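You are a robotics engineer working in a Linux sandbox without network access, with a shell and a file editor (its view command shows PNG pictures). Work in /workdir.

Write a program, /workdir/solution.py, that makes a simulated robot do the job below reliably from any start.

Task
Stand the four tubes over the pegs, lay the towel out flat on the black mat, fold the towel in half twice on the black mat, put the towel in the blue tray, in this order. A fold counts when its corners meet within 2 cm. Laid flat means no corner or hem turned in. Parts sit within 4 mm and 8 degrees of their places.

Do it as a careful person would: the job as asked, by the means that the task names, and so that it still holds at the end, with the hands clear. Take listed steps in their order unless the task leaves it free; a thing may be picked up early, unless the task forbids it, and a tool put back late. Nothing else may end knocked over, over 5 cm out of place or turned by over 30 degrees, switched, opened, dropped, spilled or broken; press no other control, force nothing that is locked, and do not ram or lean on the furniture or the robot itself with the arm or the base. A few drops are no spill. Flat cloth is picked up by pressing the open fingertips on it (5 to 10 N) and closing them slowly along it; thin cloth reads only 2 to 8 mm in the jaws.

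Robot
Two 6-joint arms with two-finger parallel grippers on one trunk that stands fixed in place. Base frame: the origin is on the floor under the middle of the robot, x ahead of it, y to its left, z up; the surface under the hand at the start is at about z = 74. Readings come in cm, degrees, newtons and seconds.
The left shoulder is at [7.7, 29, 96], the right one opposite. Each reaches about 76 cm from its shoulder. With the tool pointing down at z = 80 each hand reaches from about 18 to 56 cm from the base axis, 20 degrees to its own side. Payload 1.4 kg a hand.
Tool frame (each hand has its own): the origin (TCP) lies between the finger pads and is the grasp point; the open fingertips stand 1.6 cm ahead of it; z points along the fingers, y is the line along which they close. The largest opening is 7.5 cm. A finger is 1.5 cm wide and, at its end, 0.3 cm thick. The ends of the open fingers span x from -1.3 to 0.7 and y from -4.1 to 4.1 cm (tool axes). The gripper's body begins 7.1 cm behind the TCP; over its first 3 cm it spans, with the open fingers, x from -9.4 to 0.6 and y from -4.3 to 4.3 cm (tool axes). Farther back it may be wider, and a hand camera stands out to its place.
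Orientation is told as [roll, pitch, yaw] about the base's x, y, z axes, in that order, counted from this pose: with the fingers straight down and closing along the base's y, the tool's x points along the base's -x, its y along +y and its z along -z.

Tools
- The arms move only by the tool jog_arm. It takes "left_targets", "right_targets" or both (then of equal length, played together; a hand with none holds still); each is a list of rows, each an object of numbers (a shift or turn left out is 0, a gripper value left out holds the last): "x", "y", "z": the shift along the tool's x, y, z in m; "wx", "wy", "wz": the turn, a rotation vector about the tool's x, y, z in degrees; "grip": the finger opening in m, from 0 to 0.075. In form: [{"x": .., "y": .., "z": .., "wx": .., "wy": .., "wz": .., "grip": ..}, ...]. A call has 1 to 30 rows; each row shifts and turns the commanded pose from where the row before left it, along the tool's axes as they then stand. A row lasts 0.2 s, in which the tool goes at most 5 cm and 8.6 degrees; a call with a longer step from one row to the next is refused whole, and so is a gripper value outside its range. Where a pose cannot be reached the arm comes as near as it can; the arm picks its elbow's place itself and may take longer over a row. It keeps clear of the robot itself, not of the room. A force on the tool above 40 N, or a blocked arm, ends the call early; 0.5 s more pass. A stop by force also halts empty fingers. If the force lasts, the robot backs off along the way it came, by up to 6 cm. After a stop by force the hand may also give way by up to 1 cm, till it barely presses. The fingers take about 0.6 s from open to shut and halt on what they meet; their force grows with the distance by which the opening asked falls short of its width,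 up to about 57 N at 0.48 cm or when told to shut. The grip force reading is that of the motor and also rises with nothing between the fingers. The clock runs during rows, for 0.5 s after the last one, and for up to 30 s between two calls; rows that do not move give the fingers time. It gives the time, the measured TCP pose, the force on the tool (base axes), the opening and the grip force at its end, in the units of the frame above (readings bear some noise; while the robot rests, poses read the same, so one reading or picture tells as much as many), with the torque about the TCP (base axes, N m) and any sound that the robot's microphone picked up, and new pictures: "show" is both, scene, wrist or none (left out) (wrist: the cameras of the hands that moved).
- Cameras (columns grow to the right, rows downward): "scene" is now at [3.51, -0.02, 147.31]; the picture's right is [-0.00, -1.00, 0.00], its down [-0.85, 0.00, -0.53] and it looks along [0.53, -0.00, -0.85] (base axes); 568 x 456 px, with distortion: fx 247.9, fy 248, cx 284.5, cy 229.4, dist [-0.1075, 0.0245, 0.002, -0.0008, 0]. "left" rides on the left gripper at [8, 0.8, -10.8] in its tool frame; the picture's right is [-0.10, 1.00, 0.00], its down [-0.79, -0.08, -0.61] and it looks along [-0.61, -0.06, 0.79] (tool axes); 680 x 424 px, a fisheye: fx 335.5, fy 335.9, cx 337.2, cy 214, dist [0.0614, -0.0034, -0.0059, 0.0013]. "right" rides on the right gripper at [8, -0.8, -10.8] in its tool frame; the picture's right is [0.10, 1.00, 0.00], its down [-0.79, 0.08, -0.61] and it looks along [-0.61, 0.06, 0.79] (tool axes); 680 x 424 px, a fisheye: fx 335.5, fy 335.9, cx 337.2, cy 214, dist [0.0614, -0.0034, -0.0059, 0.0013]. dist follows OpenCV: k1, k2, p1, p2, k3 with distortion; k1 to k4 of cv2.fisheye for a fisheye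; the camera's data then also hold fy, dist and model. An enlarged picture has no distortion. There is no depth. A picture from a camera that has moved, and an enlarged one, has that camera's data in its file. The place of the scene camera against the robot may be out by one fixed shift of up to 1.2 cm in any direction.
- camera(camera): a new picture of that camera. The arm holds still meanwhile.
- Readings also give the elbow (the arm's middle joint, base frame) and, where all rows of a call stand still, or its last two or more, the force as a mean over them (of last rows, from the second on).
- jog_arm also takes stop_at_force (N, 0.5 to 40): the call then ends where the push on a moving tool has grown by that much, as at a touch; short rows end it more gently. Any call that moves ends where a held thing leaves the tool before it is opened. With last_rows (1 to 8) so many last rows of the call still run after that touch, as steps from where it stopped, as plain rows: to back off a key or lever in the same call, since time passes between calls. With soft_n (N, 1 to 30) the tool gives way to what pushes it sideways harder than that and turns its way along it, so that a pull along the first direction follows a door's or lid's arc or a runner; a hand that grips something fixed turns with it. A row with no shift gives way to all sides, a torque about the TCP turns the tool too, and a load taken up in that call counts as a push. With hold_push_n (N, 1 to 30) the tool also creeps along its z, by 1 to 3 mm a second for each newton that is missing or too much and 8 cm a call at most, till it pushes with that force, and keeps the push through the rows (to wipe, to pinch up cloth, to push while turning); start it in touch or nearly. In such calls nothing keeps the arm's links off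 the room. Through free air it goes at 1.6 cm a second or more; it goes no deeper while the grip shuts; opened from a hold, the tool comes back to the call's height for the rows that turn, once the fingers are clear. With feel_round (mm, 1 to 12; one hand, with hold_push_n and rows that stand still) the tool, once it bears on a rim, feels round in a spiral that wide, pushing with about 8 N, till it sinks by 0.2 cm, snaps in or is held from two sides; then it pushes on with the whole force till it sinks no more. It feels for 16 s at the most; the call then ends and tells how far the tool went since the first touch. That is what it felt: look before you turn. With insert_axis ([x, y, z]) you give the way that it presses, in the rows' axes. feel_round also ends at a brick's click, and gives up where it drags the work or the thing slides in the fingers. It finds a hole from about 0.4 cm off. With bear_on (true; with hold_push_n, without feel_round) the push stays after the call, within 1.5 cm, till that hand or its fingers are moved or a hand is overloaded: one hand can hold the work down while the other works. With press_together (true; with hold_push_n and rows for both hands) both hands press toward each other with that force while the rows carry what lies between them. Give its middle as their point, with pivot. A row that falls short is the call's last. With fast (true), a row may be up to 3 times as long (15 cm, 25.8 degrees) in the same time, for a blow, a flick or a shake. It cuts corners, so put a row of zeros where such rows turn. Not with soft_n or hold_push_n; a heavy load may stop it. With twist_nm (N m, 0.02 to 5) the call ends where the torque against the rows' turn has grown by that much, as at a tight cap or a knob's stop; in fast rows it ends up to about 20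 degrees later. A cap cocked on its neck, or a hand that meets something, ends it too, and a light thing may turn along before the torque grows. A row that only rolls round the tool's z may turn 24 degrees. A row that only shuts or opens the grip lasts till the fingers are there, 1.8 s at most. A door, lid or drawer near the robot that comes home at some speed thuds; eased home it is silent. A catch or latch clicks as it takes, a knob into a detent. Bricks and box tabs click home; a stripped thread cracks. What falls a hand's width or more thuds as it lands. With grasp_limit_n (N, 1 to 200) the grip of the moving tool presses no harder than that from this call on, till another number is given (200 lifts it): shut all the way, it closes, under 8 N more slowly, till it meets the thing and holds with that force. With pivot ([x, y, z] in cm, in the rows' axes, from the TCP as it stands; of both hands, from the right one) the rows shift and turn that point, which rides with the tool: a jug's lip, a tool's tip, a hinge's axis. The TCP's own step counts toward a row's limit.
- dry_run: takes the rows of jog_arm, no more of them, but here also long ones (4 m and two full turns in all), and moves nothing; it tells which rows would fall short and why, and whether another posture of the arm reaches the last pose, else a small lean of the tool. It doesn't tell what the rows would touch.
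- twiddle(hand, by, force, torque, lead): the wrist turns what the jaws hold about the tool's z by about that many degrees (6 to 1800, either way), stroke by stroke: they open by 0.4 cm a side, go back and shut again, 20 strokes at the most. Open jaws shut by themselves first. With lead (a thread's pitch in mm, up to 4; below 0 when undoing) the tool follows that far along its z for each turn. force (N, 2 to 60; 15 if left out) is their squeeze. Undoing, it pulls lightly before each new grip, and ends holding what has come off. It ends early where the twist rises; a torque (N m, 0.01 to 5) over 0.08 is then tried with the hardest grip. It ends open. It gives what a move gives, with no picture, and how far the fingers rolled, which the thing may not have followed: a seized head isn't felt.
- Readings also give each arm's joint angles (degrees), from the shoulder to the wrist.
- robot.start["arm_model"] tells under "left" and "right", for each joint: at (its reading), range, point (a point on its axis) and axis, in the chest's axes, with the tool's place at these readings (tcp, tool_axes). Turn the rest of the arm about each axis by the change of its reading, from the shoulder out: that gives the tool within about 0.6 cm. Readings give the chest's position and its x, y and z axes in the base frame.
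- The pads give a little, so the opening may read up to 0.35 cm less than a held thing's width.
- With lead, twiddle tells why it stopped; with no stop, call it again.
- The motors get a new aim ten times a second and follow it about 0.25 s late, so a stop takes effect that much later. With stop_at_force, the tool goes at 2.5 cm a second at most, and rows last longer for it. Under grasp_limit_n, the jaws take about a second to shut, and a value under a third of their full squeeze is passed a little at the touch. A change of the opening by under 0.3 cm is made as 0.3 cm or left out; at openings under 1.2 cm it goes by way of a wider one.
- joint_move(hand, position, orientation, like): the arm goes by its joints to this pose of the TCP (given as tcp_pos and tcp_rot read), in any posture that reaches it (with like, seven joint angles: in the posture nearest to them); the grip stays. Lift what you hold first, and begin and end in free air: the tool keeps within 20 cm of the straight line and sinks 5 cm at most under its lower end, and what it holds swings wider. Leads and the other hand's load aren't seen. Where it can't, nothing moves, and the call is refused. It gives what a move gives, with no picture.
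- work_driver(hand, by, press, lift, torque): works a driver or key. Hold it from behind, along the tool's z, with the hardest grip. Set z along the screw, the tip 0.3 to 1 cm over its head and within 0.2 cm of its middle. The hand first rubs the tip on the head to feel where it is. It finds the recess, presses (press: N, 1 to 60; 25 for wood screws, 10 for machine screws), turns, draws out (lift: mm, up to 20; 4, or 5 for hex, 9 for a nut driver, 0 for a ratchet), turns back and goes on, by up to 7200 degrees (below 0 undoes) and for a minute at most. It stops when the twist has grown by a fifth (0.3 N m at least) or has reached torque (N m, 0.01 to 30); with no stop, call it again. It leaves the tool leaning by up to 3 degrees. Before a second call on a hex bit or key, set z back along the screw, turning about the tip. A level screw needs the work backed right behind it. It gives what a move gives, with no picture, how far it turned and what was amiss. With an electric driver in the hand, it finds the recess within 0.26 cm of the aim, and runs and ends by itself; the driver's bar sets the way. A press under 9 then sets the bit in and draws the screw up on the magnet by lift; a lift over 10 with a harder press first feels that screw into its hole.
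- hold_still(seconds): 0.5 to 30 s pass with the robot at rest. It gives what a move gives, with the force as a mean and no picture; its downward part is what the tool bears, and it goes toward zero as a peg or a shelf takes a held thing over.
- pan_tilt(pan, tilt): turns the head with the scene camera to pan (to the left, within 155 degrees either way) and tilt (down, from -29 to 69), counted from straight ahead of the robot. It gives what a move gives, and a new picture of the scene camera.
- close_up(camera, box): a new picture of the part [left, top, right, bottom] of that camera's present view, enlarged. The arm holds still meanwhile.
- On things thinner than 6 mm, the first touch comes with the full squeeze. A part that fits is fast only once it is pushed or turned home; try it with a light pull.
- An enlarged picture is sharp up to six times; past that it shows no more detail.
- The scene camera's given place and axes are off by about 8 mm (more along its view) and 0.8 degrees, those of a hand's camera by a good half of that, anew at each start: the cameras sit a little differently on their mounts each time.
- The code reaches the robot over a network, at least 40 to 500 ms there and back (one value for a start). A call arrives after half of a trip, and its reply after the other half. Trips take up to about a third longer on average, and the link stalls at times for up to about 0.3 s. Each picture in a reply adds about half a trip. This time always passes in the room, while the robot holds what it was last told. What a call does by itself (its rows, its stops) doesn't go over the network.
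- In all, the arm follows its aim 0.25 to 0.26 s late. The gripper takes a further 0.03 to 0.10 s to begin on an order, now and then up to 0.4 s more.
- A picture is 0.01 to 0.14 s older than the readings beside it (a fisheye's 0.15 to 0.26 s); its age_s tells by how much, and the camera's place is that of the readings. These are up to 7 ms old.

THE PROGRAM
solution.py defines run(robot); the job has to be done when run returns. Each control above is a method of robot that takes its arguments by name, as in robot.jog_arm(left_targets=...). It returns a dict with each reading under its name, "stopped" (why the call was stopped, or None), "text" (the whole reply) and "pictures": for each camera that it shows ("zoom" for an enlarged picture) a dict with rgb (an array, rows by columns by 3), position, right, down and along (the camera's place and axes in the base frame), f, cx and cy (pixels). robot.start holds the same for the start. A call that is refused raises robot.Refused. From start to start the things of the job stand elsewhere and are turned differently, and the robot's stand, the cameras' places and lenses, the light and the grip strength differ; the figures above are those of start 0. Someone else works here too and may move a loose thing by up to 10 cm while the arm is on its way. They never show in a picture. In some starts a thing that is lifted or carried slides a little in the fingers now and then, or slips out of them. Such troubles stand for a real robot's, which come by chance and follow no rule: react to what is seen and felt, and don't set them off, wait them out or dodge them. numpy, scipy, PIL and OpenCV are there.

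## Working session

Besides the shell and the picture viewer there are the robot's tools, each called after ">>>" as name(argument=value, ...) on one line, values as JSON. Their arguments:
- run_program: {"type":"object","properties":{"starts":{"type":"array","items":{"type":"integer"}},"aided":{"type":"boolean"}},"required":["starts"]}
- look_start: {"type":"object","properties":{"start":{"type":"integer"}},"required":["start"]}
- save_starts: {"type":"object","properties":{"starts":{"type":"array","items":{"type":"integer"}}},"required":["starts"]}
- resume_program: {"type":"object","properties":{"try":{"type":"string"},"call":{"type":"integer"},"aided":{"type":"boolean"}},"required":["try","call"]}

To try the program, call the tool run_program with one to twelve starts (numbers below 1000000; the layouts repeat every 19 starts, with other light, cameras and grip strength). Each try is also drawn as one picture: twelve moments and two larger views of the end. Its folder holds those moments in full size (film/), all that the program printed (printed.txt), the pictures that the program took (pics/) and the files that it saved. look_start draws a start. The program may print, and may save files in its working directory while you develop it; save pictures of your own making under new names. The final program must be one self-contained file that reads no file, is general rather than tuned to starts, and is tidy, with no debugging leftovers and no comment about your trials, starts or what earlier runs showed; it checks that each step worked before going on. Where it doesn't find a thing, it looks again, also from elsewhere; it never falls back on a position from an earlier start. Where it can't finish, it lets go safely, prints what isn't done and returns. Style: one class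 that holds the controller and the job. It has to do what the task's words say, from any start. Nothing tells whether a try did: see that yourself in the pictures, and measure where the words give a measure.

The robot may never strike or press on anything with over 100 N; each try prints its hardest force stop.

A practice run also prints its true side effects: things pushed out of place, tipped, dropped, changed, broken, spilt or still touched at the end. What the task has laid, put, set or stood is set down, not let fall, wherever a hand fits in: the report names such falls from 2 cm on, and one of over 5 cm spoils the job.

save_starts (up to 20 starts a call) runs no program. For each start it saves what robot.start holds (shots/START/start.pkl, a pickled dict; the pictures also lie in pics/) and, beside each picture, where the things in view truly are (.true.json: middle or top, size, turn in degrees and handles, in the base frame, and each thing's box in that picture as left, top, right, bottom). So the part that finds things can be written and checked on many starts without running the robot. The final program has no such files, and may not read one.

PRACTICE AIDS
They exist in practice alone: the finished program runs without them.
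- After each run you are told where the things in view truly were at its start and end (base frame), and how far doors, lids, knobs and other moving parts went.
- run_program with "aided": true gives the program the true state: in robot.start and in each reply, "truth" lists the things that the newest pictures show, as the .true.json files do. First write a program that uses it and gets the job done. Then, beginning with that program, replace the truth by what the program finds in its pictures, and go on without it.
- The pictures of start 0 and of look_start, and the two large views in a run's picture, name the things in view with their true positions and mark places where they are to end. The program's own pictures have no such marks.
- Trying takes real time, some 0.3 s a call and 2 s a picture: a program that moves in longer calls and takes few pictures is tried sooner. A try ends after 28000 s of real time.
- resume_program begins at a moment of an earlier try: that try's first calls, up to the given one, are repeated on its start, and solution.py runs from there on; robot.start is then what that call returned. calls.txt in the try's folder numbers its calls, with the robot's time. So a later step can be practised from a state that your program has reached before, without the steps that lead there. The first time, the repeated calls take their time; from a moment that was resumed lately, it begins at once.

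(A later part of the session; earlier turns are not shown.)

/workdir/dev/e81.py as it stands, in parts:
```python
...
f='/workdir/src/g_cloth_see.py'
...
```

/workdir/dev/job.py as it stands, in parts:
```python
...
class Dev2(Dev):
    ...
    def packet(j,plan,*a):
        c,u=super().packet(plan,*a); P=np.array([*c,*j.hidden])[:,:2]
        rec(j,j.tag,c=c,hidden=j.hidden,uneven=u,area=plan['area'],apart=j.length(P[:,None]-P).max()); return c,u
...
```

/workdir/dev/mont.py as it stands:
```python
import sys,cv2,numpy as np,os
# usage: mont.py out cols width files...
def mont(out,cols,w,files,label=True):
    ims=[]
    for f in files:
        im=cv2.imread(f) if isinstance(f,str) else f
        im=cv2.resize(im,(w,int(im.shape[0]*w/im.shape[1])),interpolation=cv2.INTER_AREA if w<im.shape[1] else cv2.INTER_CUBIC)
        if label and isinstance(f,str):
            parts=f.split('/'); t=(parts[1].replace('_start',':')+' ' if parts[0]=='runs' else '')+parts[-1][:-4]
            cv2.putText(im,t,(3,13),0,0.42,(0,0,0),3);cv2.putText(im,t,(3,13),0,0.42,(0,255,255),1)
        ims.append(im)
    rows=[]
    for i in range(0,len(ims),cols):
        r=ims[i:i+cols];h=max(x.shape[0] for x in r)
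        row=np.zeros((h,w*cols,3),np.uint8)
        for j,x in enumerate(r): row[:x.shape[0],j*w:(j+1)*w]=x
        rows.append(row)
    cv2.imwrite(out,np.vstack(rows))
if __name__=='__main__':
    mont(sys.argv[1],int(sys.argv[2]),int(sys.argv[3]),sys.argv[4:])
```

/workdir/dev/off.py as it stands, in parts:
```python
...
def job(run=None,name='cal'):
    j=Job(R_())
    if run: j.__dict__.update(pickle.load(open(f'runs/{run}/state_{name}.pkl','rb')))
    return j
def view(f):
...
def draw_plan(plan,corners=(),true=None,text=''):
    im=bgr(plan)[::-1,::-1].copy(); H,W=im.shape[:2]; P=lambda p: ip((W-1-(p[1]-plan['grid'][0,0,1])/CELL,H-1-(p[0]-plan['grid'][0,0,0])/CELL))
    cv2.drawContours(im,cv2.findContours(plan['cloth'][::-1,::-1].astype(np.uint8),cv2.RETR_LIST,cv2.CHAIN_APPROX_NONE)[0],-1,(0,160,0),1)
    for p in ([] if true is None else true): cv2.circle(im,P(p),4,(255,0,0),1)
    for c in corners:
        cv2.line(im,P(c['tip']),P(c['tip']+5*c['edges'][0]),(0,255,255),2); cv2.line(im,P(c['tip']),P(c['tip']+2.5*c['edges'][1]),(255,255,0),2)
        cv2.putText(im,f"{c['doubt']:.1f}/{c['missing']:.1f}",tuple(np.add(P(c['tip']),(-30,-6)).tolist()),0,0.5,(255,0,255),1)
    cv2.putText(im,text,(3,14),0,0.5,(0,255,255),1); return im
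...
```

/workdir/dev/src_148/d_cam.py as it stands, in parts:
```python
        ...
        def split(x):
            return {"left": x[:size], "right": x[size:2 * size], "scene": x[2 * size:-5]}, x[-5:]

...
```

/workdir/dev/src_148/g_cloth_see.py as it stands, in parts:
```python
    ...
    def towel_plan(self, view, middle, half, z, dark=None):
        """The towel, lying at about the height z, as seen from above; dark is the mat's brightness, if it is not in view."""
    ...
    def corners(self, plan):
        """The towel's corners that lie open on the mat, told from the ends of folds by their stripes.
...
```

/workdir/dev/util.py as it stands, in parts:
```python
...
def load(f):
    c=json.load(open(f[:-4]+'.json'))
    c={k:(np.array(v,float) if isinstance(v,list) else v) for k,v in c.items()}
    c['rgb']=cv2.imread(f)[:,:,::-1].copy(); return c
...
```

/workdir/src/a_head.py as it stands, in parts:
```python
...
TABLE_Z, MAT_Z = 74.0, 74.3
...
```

```bash
cd /workdir/dev; cat > t102.py <<'E'
from off import *
j=job(); f=lambda v:'('+','.join(f'{x:4.1f}' for x in v)+')'
def pxy(L): return np.linalg.norm(L[:,None,:2]-L[:,:2],axis=2).max()
prev=None
for d in pickle.load(open('/tmp/packs.pkl','rb')):
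    if d['tag']!='fold2' or d['name'][:3] not in('148','149'): prev=None; continue
    plan,L,o,m=d['plan'],d['L'],d['outward'],d['m']; c,u=j.packet(plan,o,m)
    n=int(d['name'][-4:]); new=prev is None or prev[0]!=d['name'][:7] or n-prev[1]>20
    if new: mem=[]; print()
    S=np.r_[c,d['hidden']]*[1,1,0]; S2=np.array([*S,*mem])
    if np.isnan(S).any(): prev=None; continue
    print(d['name'],f'true {pxy(L):.1f} est {pxy(S):.1f} mem {pxy(S2):.1f} u {u:.2f}',*[f((L[i]-L[0])[:2]) for i in (1,2,3)],'|',*[f((p-L[0])[:2]) for p in c])
    mem+=[p for p in S[1:len(c)] if (p-S[0])@o[1]>1]
    prev=d['name'][:7],n
E
python3 t102.py
```

```text
148:168:0584 true 3.2 est 3.0 mem 3.0 u 0.74 ( 0.5,-1.2) (-0.2, 0.8) (-0.5, 1.8) | (-0.4, 1.6) ( 0.4,-1.1) ( 0.5,-1.2)
148:168:0598 true 3.2 est 3.9 mem 3.9 u 0.43 ( 1.1,-3.0) ( 0.4,-1.4) ( 0.2,-1.3) | ( 0.5,-1.4) ( 0.9,-2.8) ( 1.0,-2.9)

148:168:1202 true 2.5 est 1.6 mem 1.6 u 0.50 ( 0.5,-1.2) ( 0.2,-0.2) ( 2.5, 0.3) | (-0.1, 0.2) ( 0.4,-1.1) ( 0.5,-1.2)
148:168:1215 true 2.7 est 2.5 mem 2.5 u 0.42 ( 0.5,-1.2) ( 0.4,-0.5) ( 2.7, 0.0) | ( 2.3,-0.3) ( 0.4,-1.1) ( 0.5,-1.2)
148:168:1229 true 1.8 est 2.8 mem 3.1 u 0.87 (-0.9,-0.7) (-1.7, 0.5) (-0.0, 0.9) | (-0.4, 0.7) (-1.0,-0.6) (-1.9, 0.7) (-0.9,-0.7)
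148:168:1242 true 2.0 est 2.9 mem 3.2 u 0.91 (-1.0,-0.7) (-1.9, 0.5) (-0.3, 0.6) | (-0.5, 0.2) (-1.1,-0.6) (-2.1, 0.7) (-1.0,-0.7)

148:169:0584 true 1.7 est 1.8 mem 1.8 u 0.75 ( 0.4,-1.2) (-0.3, 0.3) ( 0.8, 0.2) | ( 0.4, 0.6) ( 0.3,-1.1) ( 0.4,-1.2)
148:169:0598 true 1.5 est 1.6 mem 1.6 u 0.48 ( 0.3,-1.5) (-0.7,-0.5) ( 0.2,-0.8) | (-0.1,-0.5) ( 0.2,-1.3) ( 0.3,-1.4)

148:170:0726 true 1.5 est 1.6 mem 1.6 u 0.53 (-0.2,-0.4) ( 0.0,-0.9) (-0.4, 0.5) | (-0.6, 0.6) (-0.1,-0.9) ( 0.0,-1.0)
148:170:0740 true 1.7 est 1.9 mem 1.9 u 0.34 (-0.1,-0.6) ( 0.6,-1.6) ( 0.2,-0.4) | (-0.0,-0.4) ( 0.5,-1.6) ( 0.6,-1.7)
148:170:0758 true 1.7 est 1.9 mem 1.9 u 0.42 (-0.1,-0.6) ( 0.5,-1.6) ( 0.1,-0.4) | (-0.0,-0.4) ( 0.4,-1.5) ( 0.0,-0.5) ( 0.6,-1.7)
148:170:0776 true 1.7 est 1.9 mem 1.9 u 0.45 (-0.1,-0.6) ( 0.5,-1.6) ( 0.1,-0.4) | (-0.0,-0.4) ( 0.4,-1.5) ( 0.0,-0.5) ( 0.6,-1.7)

148:170:0988 true 3.2 est 1.6 mem 1.6 u 0.49 ( 0.3,-1.5) ( 2.4, 0.9) ( 0.3, 0.4) | ( 0.7, 0.1) ( 0.2,-1.5) ( 0.2,-1.5)
148:170:1001 true 2.5 est 1.4 mem 1.4 u 0.41 ( 0.3,-1.6) ( 1.9, 0.3) ( 0.0,-0.5) | ( 0.2,-0.8) ( 0.2,-1.5) ( 0.2,-1.5)

148:171:0769 true 1.0 est 1.3 mem 1.3 u 0.29 (-0.2,-0.8) (-0.5, 0.0) ( 0.1, 0.2) | ( 0.8,-0.0) (-0.2,-0.8) (-0.1,-0.9)

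148:172:0447 true 2.6 est 2.4 mem 2.4 u 0.95 (-0.2,-1.2) ( 0.6,-1.0) ( 1.0, 1.1) | ( 1.1, 0.9) (-0.1,-1.1) (-0.1,-1.1)
148:172:0461 true 2.3 est 2.1 mem 2.1 u 0.95 (-0.6,-2.2) (-0.3,-2.0) (-0.5,-0.6) | (-0.5,-0.8) (-0.6,-2.0) (-0.6,-2.0)
148:172:0474 true 2.3 est 3.7 mem 3.7 u 1.48 (-0.6,-2.2) (-0.2,-2.0) (-0.6,-0.4) | ( 2.9,-0.9) (-0.6,-2.0) (-0.6,-2.0)

148:172:0747 true 1.2 est 0.9 mem 0.9 u 0.39 ( 0.2,-1.0) ( 0.3,-1.2) (-0.1,-0.9) | ( 0.1,-1.1) (-0.0,-0.8)

148:173:0682 true 1.9 est 1.5 mem 1.5 u 0.55 ( 0.6,-0.8) ( 0.3,-0.4) ( 1.9, 0.2) | ( 1.5,-0.1) ( 0.4,-0.5) ( 0.6,-0.7)

148:173:0997 true 3.1 est 3.2 mem 3.2 u 0.87 ( 0.3,-1.1) (-0.2, 0.2) (-1.3, 1.6) | (-0.2, 1.3) ( 0.1,-0.9) (-1.2, 1.7) ( 0.2,-1.0)
148:173:1011 true 3.1 est 2.9 mem 2.9 u 0.79 ( 0.3,-1.4) (-0.3,-0.4) (-1.7, 1.0) | (-0.2, 0.5) ( 0.1,-1.3) (-1.4, 1.0) ( 0.2,-1.4)
148:173:1025 true 3.0 est 2.7 mem 2.8 u 0.80 ( 0.2,-1.4) (-0.4,-0.4) (-2.0, 0.7) | (-0.5, 0.1) ( 0.1,-1.4) (-1.6, 0.7) ( 0.1,-1.4)

148:173:1295 true 2.3 est 4.8 mem 4.8 u 2.50 ( 0.5,-0.3) (-0.1,-0.2) ( 2.1, 0.4) | ( 4.8, 0.4) ( 0.0,-0.1) ( 0.1,-0.2)

148:174:0476 true 1.4 est 1.3 mem 1.3 u 0.65 ( 0.2,-0.5) (-0.0,-1.1) (-0.8, 0.1) | (-0.7,-0.2) ( 0.1,-1.1) ( 0.2,-1.2)

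148:175:0865 true 1.4 est 1.5 mem 1.5 u 0.58 (-0.3,-0.1) ( 0.5,-1.3) ( 0.5,-0.6) | ( 0.5,-0.4) ( 0.4,-1.2) (-0.3, 0.1) ( 0.4,-1.2)
148:175:0878 true 1.5 est 0.9 mem 0.9 u 0.46 (-0.3,-0.1) ( 0.4,-1.4) ( 0.0,-0.6) | ( 0.1,-0.5) ( 0.3,-1.2) ( 0.3,-1.2)
148:175:0891 true 1.1 est 1.1 mem 1.1 u 0.57 (-0.3, 0.1) ( 0.3,-0.8) ( 0.1, 0.1) | (-0.1, 0.3) ( 0.2,-0.7) (-0.3, 0.3) ( 0.2,-0.7)

148:176:0519 true 2.2 est 2.1 mem 2.1 u 0.63 (-0.4,-1.1) (-1.2, 0.2) (-0.4, 1.1) | (-0.4, 0.9) (-0.6,-1.1) (-1.5, 0.3) (-0.5,-1.2)
148:176:0533 true 1.6 est 1.8 mem 1.8 u 0.44 (-0.3,-1.2) (-1.2, 0.1) (-0.8, 0.3) | (-0.7,-0.1) (-0.5,-1.2) (-1.5, 0.1) (-0.4,-1.3)

148:177:0479 true 1.6 est 1.3 mem 1.3 u 0.41 (-0.0,-1.1) ( 0.1,-0.5) (-0.1, 0.5) | (-0.2, 0.0) ( 0.1,-1.1) ( 0.2,-1.2)

148:178:0436 true 3.2 est 2.7 mem 2.7 u 0.78 ( 0.0,-0.8) (-0.2,-0.1) ( 1.6, 2.0) | ( 0.9, 1.8) (-0.0,-0.7) ( 0.1,-0.8)
148:178:0449 true 2.9 est 2.9 mem 2.9 u 0.70 (-0.4,-2.7) (-1.4,-2.5) ( 0.1,-0.5) | (-0.3,-0.8) (-1.6,-2.2) (-1.4,-2.4)
148:178:0462 true 3.0 est 3.1 mem 3.1 u 0.81 (-0.4,-2.7) (-1.7,-2.5) (-0.5,-0.6) | (-1.0,-0.9) (-1.9,-2.3) (-1.8,-2.4)

148:178:0739 true 7.9 est 2.5 mem 2.5 u 2.15 (-0.3,-0.6) ( 0.2, 4.7) ( 2.8, 6.7) | ( 1.2, 1.0) (-0.2,-0.5) (-0.1,-0.6)

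148:178:1034 true 1.9 est 1.9 mem 1.9 u 0.63 ( 0.1,-0.6) (-1.1, 0.7) ( 0.6, 1.2) | ( 0.1, 1.0) ( 0.2,-0.6) (-1.0, 0.7) ( 0.3,-0.7)
148:178:1048 true 1.7 est 1.4 mem 1.6 u 0.68 ( 0.2,-0.7) (-1.4, 0.0) (-0.1, 0.3) | ( 0.1,-0.0) (-0.8, 0.2) (-0.8, 0.2) ( 0.3,-0.7)
148:178:1061 true 2.0 est 2.0 mem 2.2 u 0.92 ( 0.1,-0.7) (-1.7, 0.2) (-0.8, 0.9) | (-0.9, 0.7) (-1.6, 0.2) (-1.6, 0.2) ( 0.2,-0.7)
148:178:1074 true 2.0 est 2.2 mem 2.2 u 0.76 ( 0.3,-1.1) (-1.5,-0.3) (-0.6, 0.2) | ( 0.4,-0.3) (-1.5,-0.2) (-1.5, 0.1) ( 0.3,-1.1)

148:179:0550 true 2.5 est 2.0 mem 2.0 u 0.71 ( 0.0,-1.1) ( 0.7,-1.9) ( 2.0, 0.2) | ( 1.2,-0.2) ( 0.7,-1.8) ( 0.0,-0.9) ( 0.8,-1.9)
148:179:0563 true 2.2 est 2.0 mem 2.1 u 0.80 (-0.2,-0.9) ( 0.3,-1.6) ( 1.1, 0.5) | ( 0.4, 0.2) ( 0.3,-1.6) (-0.2,-0.8) ( 0.4,-1.7)

148:179:0812 true 1.9 est 1.9 mem 1.9 u 0.56 (-0.3,-0.6) ( 0.4,-1.9) (-0.2,-0.5) | (-0.2,-0.9) ( 0.2,-1.8) (-0.2,-0.6) ( 0.3,-1.9)

149:180:0403 true 2.3 est 2.2 mem 2.2 u 0.44 ( 0.4,-0.9) (-0.7, 1.1) ( 0.1, 0.9) | ( 0.0, 0.8) ( 0.3,-0.7) (-0.7, 1.1) ( 0.4,-0.8)
149:180:0417 true 2.2 est 2.2 mem 2.2 u 0.45 ( 0.2,-1.1) (-1.0, 0.8) (-0.3, 0.6) | (-0.3, 0.4) (-0.0,-1.0) (-1.0, 0.8) ( 0.1,-1.1)
149:180:0431 true 2.2 est 1.6 mem 1.6 u 0.46 ( 0.2,-1.3) (-1.1, 0.5) (-0.6, 0.3) | (-0.6, 0.2) (-0.0,-1.1) ( 0.1,-1.2)

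149:180:0893 true 1.8 est 2.2 mem 2.2 u 0.56 ( 1.1,-0.6) (-0.5,-0.0) (-0.1, 0.7) | (-0.3, 0.6) (-0.7, 0.2) (-0.7, 0.2) ( 1.3,-0.7)
149:180:0907 true 1.4 est 1.7 mem 2.0 u 0.42 ( 1.2,-0.8) (-0.2,-0.5) ( 0.4, 0.1) | ( 0.1, 0.0) (-0.3,-0.3) (-0.1,-0.5)

149:181:0683 true 0.9 est 1.2 mem 1.2 u 0.43 ( 0.2,-0.9) (-0.4,-0.7) ( 0.2,-0.4) | (-0.1,-0.5) (-0.4,-0.6) (-0.2,-0.8)
149:181:0701 true 0.9 est 1.2 mem 1.2 u 0.47 ( 0.2,-0.9) (-0.4,-0.7) ( 0.2,-0.5) | (-0.1,-0.5) (-0.4,-0.6) (-0.2,-0.8)

149:182:0551 true 0.7 est 1.5 mem 1.5 u 0.46 (-0.1,-0.3) ( 0.2,-0.5) ( 0.3, 0.2) | ( 0.3,-0.0) (-0.2,-0.3) (-0.2, 0.0) (-0.2, 1.2)
149:182:0565 true 0.7 est 1.0 mem 1.0 u 0.51 (-0.5,-0.1) (-0.3,-0.1) (-0.3, 0.6) | (-0.4, 0.5) (-0.6,-0.1) (-0.6,-0.1)

149:182:0868 true 0.8 est 0.7 mem 0.7 u 0.49 ( 0.1,-0.1) ( 0.2, 0.7) ( 0.1, 0.6) | ( 0.2, 0.3) ( 0.0,-0.2) ( 0.1,-0.3)

149:182:1183 true 8.2 est 6.1 mem 6.1 u 2.08 ( 0.9,-1.8) ( 1.0,-0.1) (-1.9, 5.9) | ( 2.4, 4.2) ( 0.7,-1.8) ( 0.0,-0.2)

149:183:0542 true 1.6 est 1.7 mem 1.7 u 0.40 (-0.6,-0.4) ( 0.1, 0.5) ( 0.3, 0.9) | ( 0.2, 0.8) (-0.6,-0.2) (-0.6,-0.2)
149:183:0556 true 1.1 est 1.1 mem 1.1 u 0.39 (-0.7,-0.8) (-0.4,-0.2) (-0.3, 0.0) | (-0.3,-0.2) (-0.8,-0.6) (-0.8,-0.6)

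149:183:0843 true 1.4 est 3.4 mem 3.4 u 0.49 (-0.2,-1.2) (-0.2,-1.1) ( 1.1,-0.9) | ( 2.8,-1.4) (-0.4,-0.9) (-0.4,-0.9)
149:183:0858 true 2.8 est 2.8 mem 2.8 u 0.85 (-1.7,-0.5) (-2.8, 0.2) (-1.4, 0.3) | (-0.3,-0.3) (-2.7, 0.3) (-1.7,-0.4)
149:183:0872 true 3.6 est 3.7 mem 3.7 u 1.11 (-2.5,-0.3) (-3.6, 0.5) (-2.5, 0.6) | (-2.1, 0.2) (-3.5, 0.6) (-3.5, 0.8) (-2.5,-0.2)

149:183:1253 true 1.9 est 1.8 mem 1.8 u 0.68 ( 0.0,-0.7) (-0.1,-1.9) ( 0.4,-0.8) | ( 0.0,-0.6) (-0.2,-1.7) (-0.1,-1.8)

149:184:0522 true 2.2 est 2.0 mem 2.0 u 0.52 (-0.1,-1.3) (-0.3,-0.5) ( 0.3, 0.9) | ( 0.3, 0.6) (-0.1,-1.2) (-0.0,-1.3)
149:184:0534 true 1.4 est 1.6 mem 1.6 u 0.43 (-0.1,-1.4) (-0.4,-1.2) ( 0.2,-0.5) | ( 0.5,-0.8) (-0.5,-1.1) (-0.0,-1.4)
149:184:0548 true 1.4 est 1.6 mem 1.6 u 0.38 (-0.1,-1.4) (-0.5,-1.2) (-0.3,-0.2) | (-0.0,-0.4) (-0.5,-1.1) (-0.0,-1.4)

149:184:0849 true 1.6 est 1.4 mem 1.4 u 0.32 (-0.1,-1.5) (-0.7,-0.3) (-0.1, 0.1) | ( 0.0,-0.1) (-0.0,-1.4) ( 0.1,-1.5)
149:184:0862 true 1.5 est 1.4 mem 1.4 u 0.25 (-0.1,-1.5) (-0.8,-0.5) (-0.2,-0.1) | ( 0.0,-0.3) (-0.0,-1.4) ( 0.1,-1.5)

149:185:0743 true 1.2 est 1.3 mem 1.3 u 0.44 ( 0.0,-0.7) ( 0.0,-0.8) (-0.6, 0.2) | (-0.6, 0.1) ( 0.2,-0.8) ( 0.3,-0.9)

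149:185:1218 true 1.1 est 1.9 mem 1.9 u 0.88 ( 0.1,-0.5) ( 0.1, 0.3) ( 0.2, 0.6) | ( 0.1, 0.8) ( 0.2,-0.4) ( 0.3,-0.5)
149:185:1233 true 0.6 est 0.8 mem 0.8 u 0.60 ( 0.1,-0.6) ( 0.0,-0.2) ( 0.2,-0.3) | ( 0.2,-0.3) ( 0.2,-0.4) ( 0.3,-0.5)

149:186:0439 true 1.6 est 1.0 mem 1.0 u 0.50 ( 0.9, 0.2) (-0.7, 0.4) ( 0.0, 0.6) | ( 0.1, 0.6) (-0.5, 0.5) (-0.5, 0.5)
149:186:0456 true 1.5 est 0.9 mem 0.9 u 0.54 ( 0.9, 0.2) (-0.6, 0.4) ( 0.0, 0.7) | (-0.0, 0.8) (-0.4, 0.5) (-0.4, 0.5)

149:187:0520 true 2.8 est 2.9 mem 2.9 u 0.58 ( 0.0,-1.4) (-0.5,-0.1) (-0.7, 1.3) | (-0.6, 1.4) ( 0.0,-1.3) ( 0.1,-1.4)
149:187:0534 true 1.5 est 1.7 mem 1.7 u 0.22 ( 0.0,-1.5) (-0.2,-0.5) ( 0.2, 0.0) | ( 0.4,-0.1) ( 0.0,-1.4) ( 0.1,-1.5)
149:187:0548 true 1.5 est 1.7 mem 1.7 u 0.22 ( 0.0,-1.5) (-0.4,-0.6) ( 0.2,-0.3) | ( 0.3,-0.5) (-0.1,-1.4) ( 0.0,-1.5)

149:187:0958 true 2.4 est 2.0 mem 2.0 u 0.41 ( 0.1,-1.2) ( 1.5, 0.8) (-0.9, 0.5) | (-0.5, 0.4) ( 0.3,-1.2) (-0.7, 0.4) ( 0.4,-1.3)
149:187:0973 true 2.4 est 1.5 mem 1.5 u 0.32 ( 0.2,-1.2) ( 1.6, 0.7) (-0.5,-0.0) | (-0.2,-0.2) ( 0.3,-1.2) ( 0.4,-1.3)

149:188:0638 true 3.5 est 2.7 mem 2.7 u 0.76 ( 1.3, 0.3) ( 0.5,-3.1) ( 1.4,-2.2) | ( 1.1,-2.0) ( 0.3,-2.9) ( 0.4,-3.0)
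149:188:0652 true 3.5 est 2.2 mem 2.7 u 0.64 ( 0.9, 0.7) (-0.0,-2.7) ( 0.5,-1.7) | ( 0.2,-1.4) (-0.2,-2.4) (-0.2,-2.4)

149:188:0882 true 1.0 est 0.7 mem 0.7 u 0.44 ( 0.4,-0.1) ( 0.0,-1.0) (-0.3,-0.5) | (-0.1,-0.4) (-0.1,-0.7) (-0.1,-0.7)

149:188:1165 true 1.9 est 2.1 mem 2.1 u 0.91 ( 0.2,-0.8) ( 0.7,-1.8) ( 0.2,-1.1) | ( 0.2,-2.1) ( 0.7,-1.7) ( 0.6,-1.6)
149:188:1179 true 1.8 est 1.8 mem 1.8 u 1.26 ( 0.2,-0.7) ( 0.7,-1.2) (-0.1, 0.4) | (-0.5, 0.2) ( 0.7,-1.2) ( 0.7,-1.2)
149:188:1191 true 2.3 est 2.8 mem 2.8 u 0.97 ( 0.3,-0.8) ( 1.4,-1.8) ( 0.7,-0.5) | ( 0.5,-0.1) ( 1.3,-1.7) ( 0.4, 0.9) ( 1.3,-1.7)

149:189:0478 true 2.1 est 2.4 mem 2.4 u 0.66 ( 0.5,-0.4) (-0.2, 0.4) ( 1.9, 0.8) | ( 1.3, 0.7) (-0.3, 0.2) (-0.3, 0.2)
149:189:0493 true 1.3 est 1.5 mem 1.5 u 0.80 ( 0.4,-0.4) (-0.6, 0.4) ( 0.5, 0.5) | (-0.1, 0.3) (-0.8, 0.4) (-0.8, 0.4) ( 0.4,-0.5)

149:189:0869 true 1.0 est 5.2 mem 5.2 u 1.56 ( 0.7,-0.7) (-0.2,-0.2) ( 0.6, 0.3) | ( 4.9,-0.5) (-0.3,-0.3)

149:190:0764 true 2.5 est 2.6 mem 2.6 u 0.56 ( 0.3,-2.0) (-0.2,-1.1) (-0.6, 0.3) | (-0.7, 0.3) ( 0.4,-1.9) ( 0.5,-2.0)
149:190:0778 true 2.8 est 2.5 mem 2.5 u 0.42 ( 0.9,-2.7) ( 0.8,-2.3) ( 0.4,-1.1) | ( 0.6,-1.3) ( 0.9,-2.4) ( 1.0,-2.5)

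149:190:1024 true 1.2 est 1.3 mem 1.3 u 0.35 ( 0.5,-0.8) (-0.5,-0.9) ( 0.5,-0.2) | ( 0.1,-0.5) (-0.4,-0.8) (-0.3,-0.9)

149:191:0494 true 1.9 est 3.2 mem 3.2 u 0.57 ( 0.1,-1.5) (-0.8,-0.3) ( 1.1,-0.2) | ( 2.3,-0.8) ( 0.0,-1.3) (-0.8,-0.3) ( 0.1,-1.4)
149:191:0508 true 2.3 est 2.1 mem 2.1 u 0.94 (-1.2,-1.3) (-2.3, 0.1) (-0.7, 0.3) | (-0.5,-0.3) (-1.4,-1.2) (-1.3,-1.3)
```

```bash
cd /workdir; cat dev/t91.py; cd dev; time timeout 200 python3 t91.py '149_start19*' 2>&1 | cut -c1-220
```

```text
from off import *
import re
from multiprocessing import Pool
def one(r):
    out=[]; j=job(r.split('/')[-1],'tubes'); ev=''
    for l in open(r+'/log.txt'):
        t=l.split()[1][2:] if l.startswith('[') else ''
        if ' shot ' in l and ' see ' in l:
            name=l.split()[4]; v=view(r+'/'+name+'.png'); middle, half = j.mat[:2] + [3, 0], j.mat[3:] + [6, 2.5]
            plan=j.towel_plan(v,middle,half,MAT_Z+0.3); plan['corners']=j.corners(plan); tw=j.spread(plan); s=f"{r[-3:]} {name[2:6]} t={float(t):5.0f} [{ev:28}] area {plan['area']:4.0f} c{len(plan['corners'])}"; ev=''
            if tw:
                C=tw['corners']; lean=(C[2:]-C[:2]).mean(0)@j.unit((C[::2]-C[1::2]).sum(0)); off_mat=(np.abs((C[:,:2]-j.mat[:2])@j.about(2,j.mat[2])[:2,:2])-j.mat[3:]).max(0)
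                s+=f" miss {tw['missing'].round(1)} lean {lean:4.1f} offmat {off_mat.round(1)} x {C[:,0].min():.1f} {C[:,0].max():.1f} "+('P' if j.well_placed(tw,0) else '-')+('F' if j.lies_flat(tw,0) else '-')
            out.append(s)
        if ' PINCH ' in l: ev+=('p' if 'PINCH True' in l else 'x')
        if ' MARK hung' in l: ev+=' h%.0f'%float(l.split()[-1])
        if ' TRAIL ' in l: ev+=' trail'
        if ' SLIDE see ' in l: ev+=' sm'
        if ' BLOCKED ' in l: ev=ev[-8:]+' BLK'
        if '"tag": "flat"' in l: out.append('   -> accepted')
    return out
if __name__=='__main__':
    for o in Pool(8).map(one,sorted(glob.glob('runs/'+sys.argv[1]))): print('\n'.join(o))
190 0171 t=  281 [                            ] area    0 c0
190 0190 t=  320 [ trail                      ] area  233 c5
190 0206 t=  356 [xx                          ] area  226 c4
190 0235 t=  416 [pp h26                      ] area  416 c2
190 0262 t=  477 [pp h24                      ] area  548 c5
190 0292 t=  538 [pp h40                      ] area  461 c2
190 0310 t=  581 [p trail                     ] area  357 c0
190 0335 t=  638 [pp h34                      ] area  530 c4
190 0362 t=  694 [pp h21                      ] area  710 c3
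190 0385 t=  755 [pp h24                      ] area  841 c3
190 0407 t=  816 [pp h24                      ] area  821 c2
190 0435 t=  880 [pp h39                      ] area  424 c1
190 0452 t=  919 [xx                          ] area  414 c3
190 0470 t=  952 [ BLK                        ] area  415 c2
190 0495 t= 1007 [pp h21                      ] area  831 c3
190 0518 t= 1066 [pp h22                      ] area  836 c3
190 0542 t= 1136 [pp h23                      ] area  850 c3
190 0568 t= 1205 [pp h23                      ] area  812 c3
190 0592 t= 1265 [pp h23                      ] area  845 c3
190 0615 t= 1328 [pp h31                      ] area  842 c4 miss [ 0.4 -0.2  0.7  0.5] lean  0.7 offmat [-0.6 -1.2] x 30.5 56.8 --
190 0638 t= 1383 [pp h31                      ] area  839 c4 miss [ 1.   1.2  0.2 -0.3] lean -1.0 offmat [-0.5 -2.7] x 30.4 55.8 P-
190 0658 t= 1417 [ sm sm                      ] area  849 c4 miss [ 0.4  0.7  0.2 -0.3] lean -0.7 offmat [-0.5 -2.7] x 30.3 55.8 PF
   -> accepted
190 0782 t= 1624 [ppp BLK                     ] area  220 c1
190 0803 t= 1676 [pp h18                      ] area  250 c3
190 0828 t= 1733 [pp h29                      ] area  249 c2
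190 0852 t= 1793 [pp h32                      ] area  379 c3
190 0879 t= 1852 [pp h33                      ] area  451 c4
190 0902 t= 1905 [pp h30                      ] area  838 c4 miss [-0.2  1.  -0.4  0.2] lean  0.0 offmat [-1.4 -3.2] x 31.2 57.4 P-
190 0923 t= 1938 [ sm                         ] area  839 c4 miss [-0.1  0.5 -0.4  0.2] lean -0.1 offmat [-1.3 -3.2] x 31.2 57.4 PF
   -> accepted
191 0188 t=  255 [                            ] area    0 c0
191 0207 t=  288 [ trail                      ] area  227 c2
191 0237 t=  341 [pp h25 BLK                  ] area  153 c2
191 0259 t=  400 [pp h18                      ] area  255 c1
191 0275 t=  440 [xx                          ] area  247 c1
191 0298 t=  499 [pp h23                      ] area  554 c4
191 0320 t=  551 [pp h30                      ] area  837 c4 miss [ 1.3  0.1 -0.2  0.6] lean  0.6 offmat [-4.4 -2.1] x 30.0 55.9 --
191 0341 t=  581 [ sm                         ] area  840 c4 miss [ 0.5  0.2 -0.2  0.6] lean  0.6 offmat [-4.4 -2.1] x 29.9 55.9 -F
191 0363 t=  628 [pp h32                      ] area  856 c4 miss [ 1.   0.9  0.4 -0.6] lean -0.7 offmat [-4.6 -2.8] x 29.1 55.6 P-
191 0384 t=  660 [ sm sm                      ] area  861 c4 miss [ 0.5  0.1  0.4 -0.5] lean -0.6 offmat [-4.5 -2.9] x 28.9 55.7 PF
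   -> accepted
191 0512 t=  840 [ppp BLK                     ] area  231 c2
191 0535 t=  895 [pp h20                      ] area  205 c2
191 0564 t=  958 [pp h31                      ] area  270 c2
191 0597 t= 1021 [pp h28 BLK                  ] area  439 c2
191 0623 t= 1068 [pp h30                      ] area  450 c4
191 0649 t= 1129 [pp h39                      ] area  400 c4
191 0674 t= 1188 [pp h31                      ] area  680 c3
191 0701 t= 1248 [pp h32                      ] area  684 c4
191 0725 t= 1314 [pp h22                      ] area  796 c4
191 0749 t= 1365 [pp h31                      ] area  857 c4 miss [0.9 0.2 1.2 0.1] lean  0.3 offmat [-3.6 -1.2] x 29.8 56.9 --
191 0766 t= 1392 [ sm                         ] area  858 c4 miss [1.  0.2 1.1 0.1] lean  0.3 offmat [-3.6 -1.2] x 29.8 56.9 --
191 0788 t= 1438 [pp h31                      ] area  724 c2
191 0809 t= 1483 [ BLK                        ] area  709 c4
191 0831 t= 1531 [pp h30                      ] area  856 c4 miss [0.6 0.9 0.1 0.8] lean  0.7 offmat [-4.2 -3. ] x 28.6 56.0 --
191 0850 t= 1557 [ sm                         ] area  862 c4 miss [0.5 0.1 0.2 0.7] lean  0.7 offmat [-4.2 -3. ] x 28.5 56.1 --
191 0872 t= 1605 [pp h32                      ] area  827 c3
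191 0898 t= 1652 [pp h31                      ] area  859 c4 miss [ 0.8  0.7 -0.   0.7] lean  0.7 offmat [-4.2 -2.4] x 29.7 56.1 --
191 0918 t= 1681 [ sm sm                      ] area  866 c4 miss [ 0.9  0.4 -0.   0.8] lean  0.7 offmat [-4.1 -2.5] x 29.3 56.1 --
191 0942 t= 1731 [pp h32                      ] area  739 c3
191 0965 t= 1779 [pp h31                      ] area  863 c4 miss [ 0.5  0.6 -0.2  0.8] lean  0.8 offmat [-3.6 -2.6] x 30.1 56.6 --
191 0989 t= 1829 [pp h32                      ] area  828 c3 miss [ 0.1  1.2  0.5 -0.2] lean -1.1 offmat [-5.4 -2.7] x 29.7 54.9 P-
191 1008 t= 1855 [ sm                         ] area  836 c3 miss [ 0.2  1.3  0.5 -0.3] lean -0.9 offmat [-5.2 -2.6] x 29.5 54.8 P-
191 1032 t= 1913 [pp h32                      ] area  861 c4 miss [ 0.6  0.9 -0.2  1.1] lean  0.8 offmat [-3.6 -2.8] x 29.5 56.6 --
191 1053 t= 1940 [ sm                         ] area  864 c4 miss [ 0.5 -0.2 -0.2  1.1] lean  0.8 offmat [-3.6 -2.9] x 29.5 56.6 --
191 1080 t= 1994 [pp h31                      ] area  710 c3
191 1104 t= 2050 [pp h32                      ] area  859 c4 miss [ 0.6  0.9 -0.2  1. ] lean  0.8 offmat [-3.6 -2.7] x 29.3 56.7 --
191 1124 t= 2076 [ sm                         ] area  863 c4 miss [ 0.7  0.1 -0.2  1. ] lean  0.9 offmat [-3.6 -2.7] x 29.2 56.7 --
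real	0m3.168s
user	0m5.121s
sys	0m0.301s
```

```bash
cd /workdir/dev; cat > t103.py <<'E'
from off import *
ims=[]
for item in sys.argv[1].split(','):
    run,no,pic=item.split(':'); j=job(f'{run}_start{no}','tubes'); v=view(f'runs/{run}_start{no}/v/{pic}_scene_z.png')
    plan=j.towel_plan(v,j.mat[:2]+[3,0],j.mat[3:]+[6,2.5],MAT_Z+0.3); plan['corners']=j.corners(plan)
    T=[t for t in v['truth'] if t['name']=='towel']
    ims.append(draw_plan(plan,plan['corners'],None,item+' mat %.0f %.0f'%tuple(j.mat[:2])))
c=int(sys.argv[2]); ims+=[np.zeros_like(ims[0])]*(-len(ims)%c); h,w=ims[0].shape[:2]; ims=[cv2.resize(i,(w,h)) for i in ims]
cv2.imwrite('pics/m.png',np.vstack([np.hstack(ims[i:i+c]) for i in range(0,len(ims),c)]))
E
python3 t103.py 149:190:0385,149:190:0407,149:190:0495,149:190:0518,149:190:0542,149:190:0568,149:191:0766,149:191:0788,149:191:0872,149:191:0942,149:191:1008,149:191:1080 4; grep -E "PINCH|hung" ../runs/149_start190/log.txt | sed -n 14,48p | cut -c1-110
```

```text
[319 t=604.0 rt=1416] PINCH True room 4.7 at [ 43.   -18.44  74.3 ] right tip [ 43.86 -18.26  75.88] err [-0.1
[324 t=614.8 rt=1473] MARK hung 33.614229114115965
[347 t=659.7 rt=1581] PINCH True room 1.9 at [50.72 -9.55 74.3 ] left tip [49.24 -9.6  75.79] err [-0.44  0.08
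[347 t=659.7 rt=1581] PINCH True room 2.2 at [ 32.93 -16.43  74.3 ] right tip [ 32.63 -14.96  76.68] err [0.22
[351 t=670.0 rt=1611] MARK hung 21.024140376752456
[370 t=716.3 rt=1694] PINCH True room 6.1 at [51.9  10.51 74.3 ] left tip [50.32 10.29 75.41] err [-0.15 -0.07
[370 t=716.3 rt=1694] PINCH True room 4.4 at [ 58.58 -11.96  74.3 ] right tip [ 57.03 -11.58  75.94] err [-0.1
[374 t=725.4 rt=1723] MARK hung 24.23665015720039
[392 t=781.8 rt=1831] PINCH True room 5.2 at [28.93  2.8  74.3 ] left tip [30.83  3.57 75.93] err [0.66 0.2  0
[392 t=781.8 rt=1831] PINCH True room 2.2 at [ 38.74 -18.49  74.3 ] right tip [ 39.62 -18.24  76.45] err [ 0.0
[396 t=791.2 rt=1856] MARK hung 23.819106072496872
[416 t=839.7 rt=1937] PINCH True room 2.0 at [28.05  3.03 74.3 ] left tip [28.3   2.98 75.56] err [ 0.09  0.01
[416 t=839.7 rt=1937] PINCH True room 1.9 at [64.83 -3.29 74.3 ] right tip [63.83 -2.44 75.19] err [-0.33 -0.0
[424 t=858.3 rt=1985] MARK hung 39.05242247721177
[445 t=905.8 rt=2081] PINCH False room 6.7 at [31.94 17.5  74.3 ] left tip [29.93 17.69 75.98] err [ 0.   -0.0
[445 t=905.8 rt=2081] PINCH False room 3.2 at [ 28.22 -11.28  74.3 ] right tip [ 28.18 -11.21  76.27] err [0.1
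[480 t=972.7 rt=2189] PINCH True room 4.6 at [45.95  0.03 74.3 ] left tip [44.51  0.73 75.57] err [-0.33 -0.  
[480 t=972.7 rt=2189] PINCH True room 2.1 at [ 31.37 -15.1   74.3 ] right tip [ 30.9  -14.71  76.74] err [0.3 
[484 t=982.0 rt=2211] MARK hung 21.092095386298556
[503 t=1029.4 rt=2288] PINCH True room 5.5 at [56.72 14.88 74.3 ] left tip [55.14 13.76 75.65] err [-0.06 -0.4
[503 t=1029.4 rt=2288] PINCH True room 1.9 at [66.26 -6.55 74.3 ] right tip [64.97 -5.09 75.09] err [-0.42  0.
[507 t=1040.5 rt=2317] MARK hung 22.391333751891835
[527 t=1094.8 rt=2406] PINCH True room 5.6 at [56.35 13.86 74.3 ] left tip [54.82 12.91 75.78] err [-0.1  -0.2
[527 t=1094.8 rt=2406] PINCH True room 1.9 at [65.19 -8.42 74.3 ] right tip [64.25 -7.21 75.63] err [ 0.02  0.
[531 t=1105.8 rt=2432] MARK hung 23.12478091937458
[550 t=1159.3 rt=2509] PINCH True room 5.6 at [56.26 14.3  74.3 ] left tip [55.05 13.89 75.65] err [-0.05 -0.3
[550 t=1159.3 rt=2509] PINCH True room 1.9 at [66.2  -7.04 74.3 ] right tip [65.09 -5.76 75.03] err [-0.47  0.
[554 t=1169.8 rt=2533] MARK hung 22.849331708987258
[577 t=1229.0 rt=2642] PINCH True room 5.6 at [56.56 14.58 74.3 ] left tip [55.43 13.63 75.59] err [-0.04 -0.4
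[577 t=1229.0 rt=2642] PINCH True room 1.9 at [65.14 -7.74 74.3 ] right tip [63.71 -6.82 75.44] err [-0.33  0.
[581 t=1239.6 rt=2670] MARK hung 23.213674886051418
[600 t=1292.5 rt=2771] PINCH True room 6.8 at [56.36 13.93 74.3 ] left tip [56.12 12.98 75.78] err [-0.34 -0.0
[600 t=1292.5 rt=2771] PINCH True room 1.9 at [28.4   2.83 74.3 ] right tip [28.52  1.49 75.87] err [-0.25 -0.
[604 t=1303.2 rt=2795] MARK hung 30.553984281381744
[623 t=1351.0 rt=2866] PINCH True room 3.0 at [55.33 17.62 74.3 ] left tip [53.51 17.78 75.34] err [-0.32 -0.1
```

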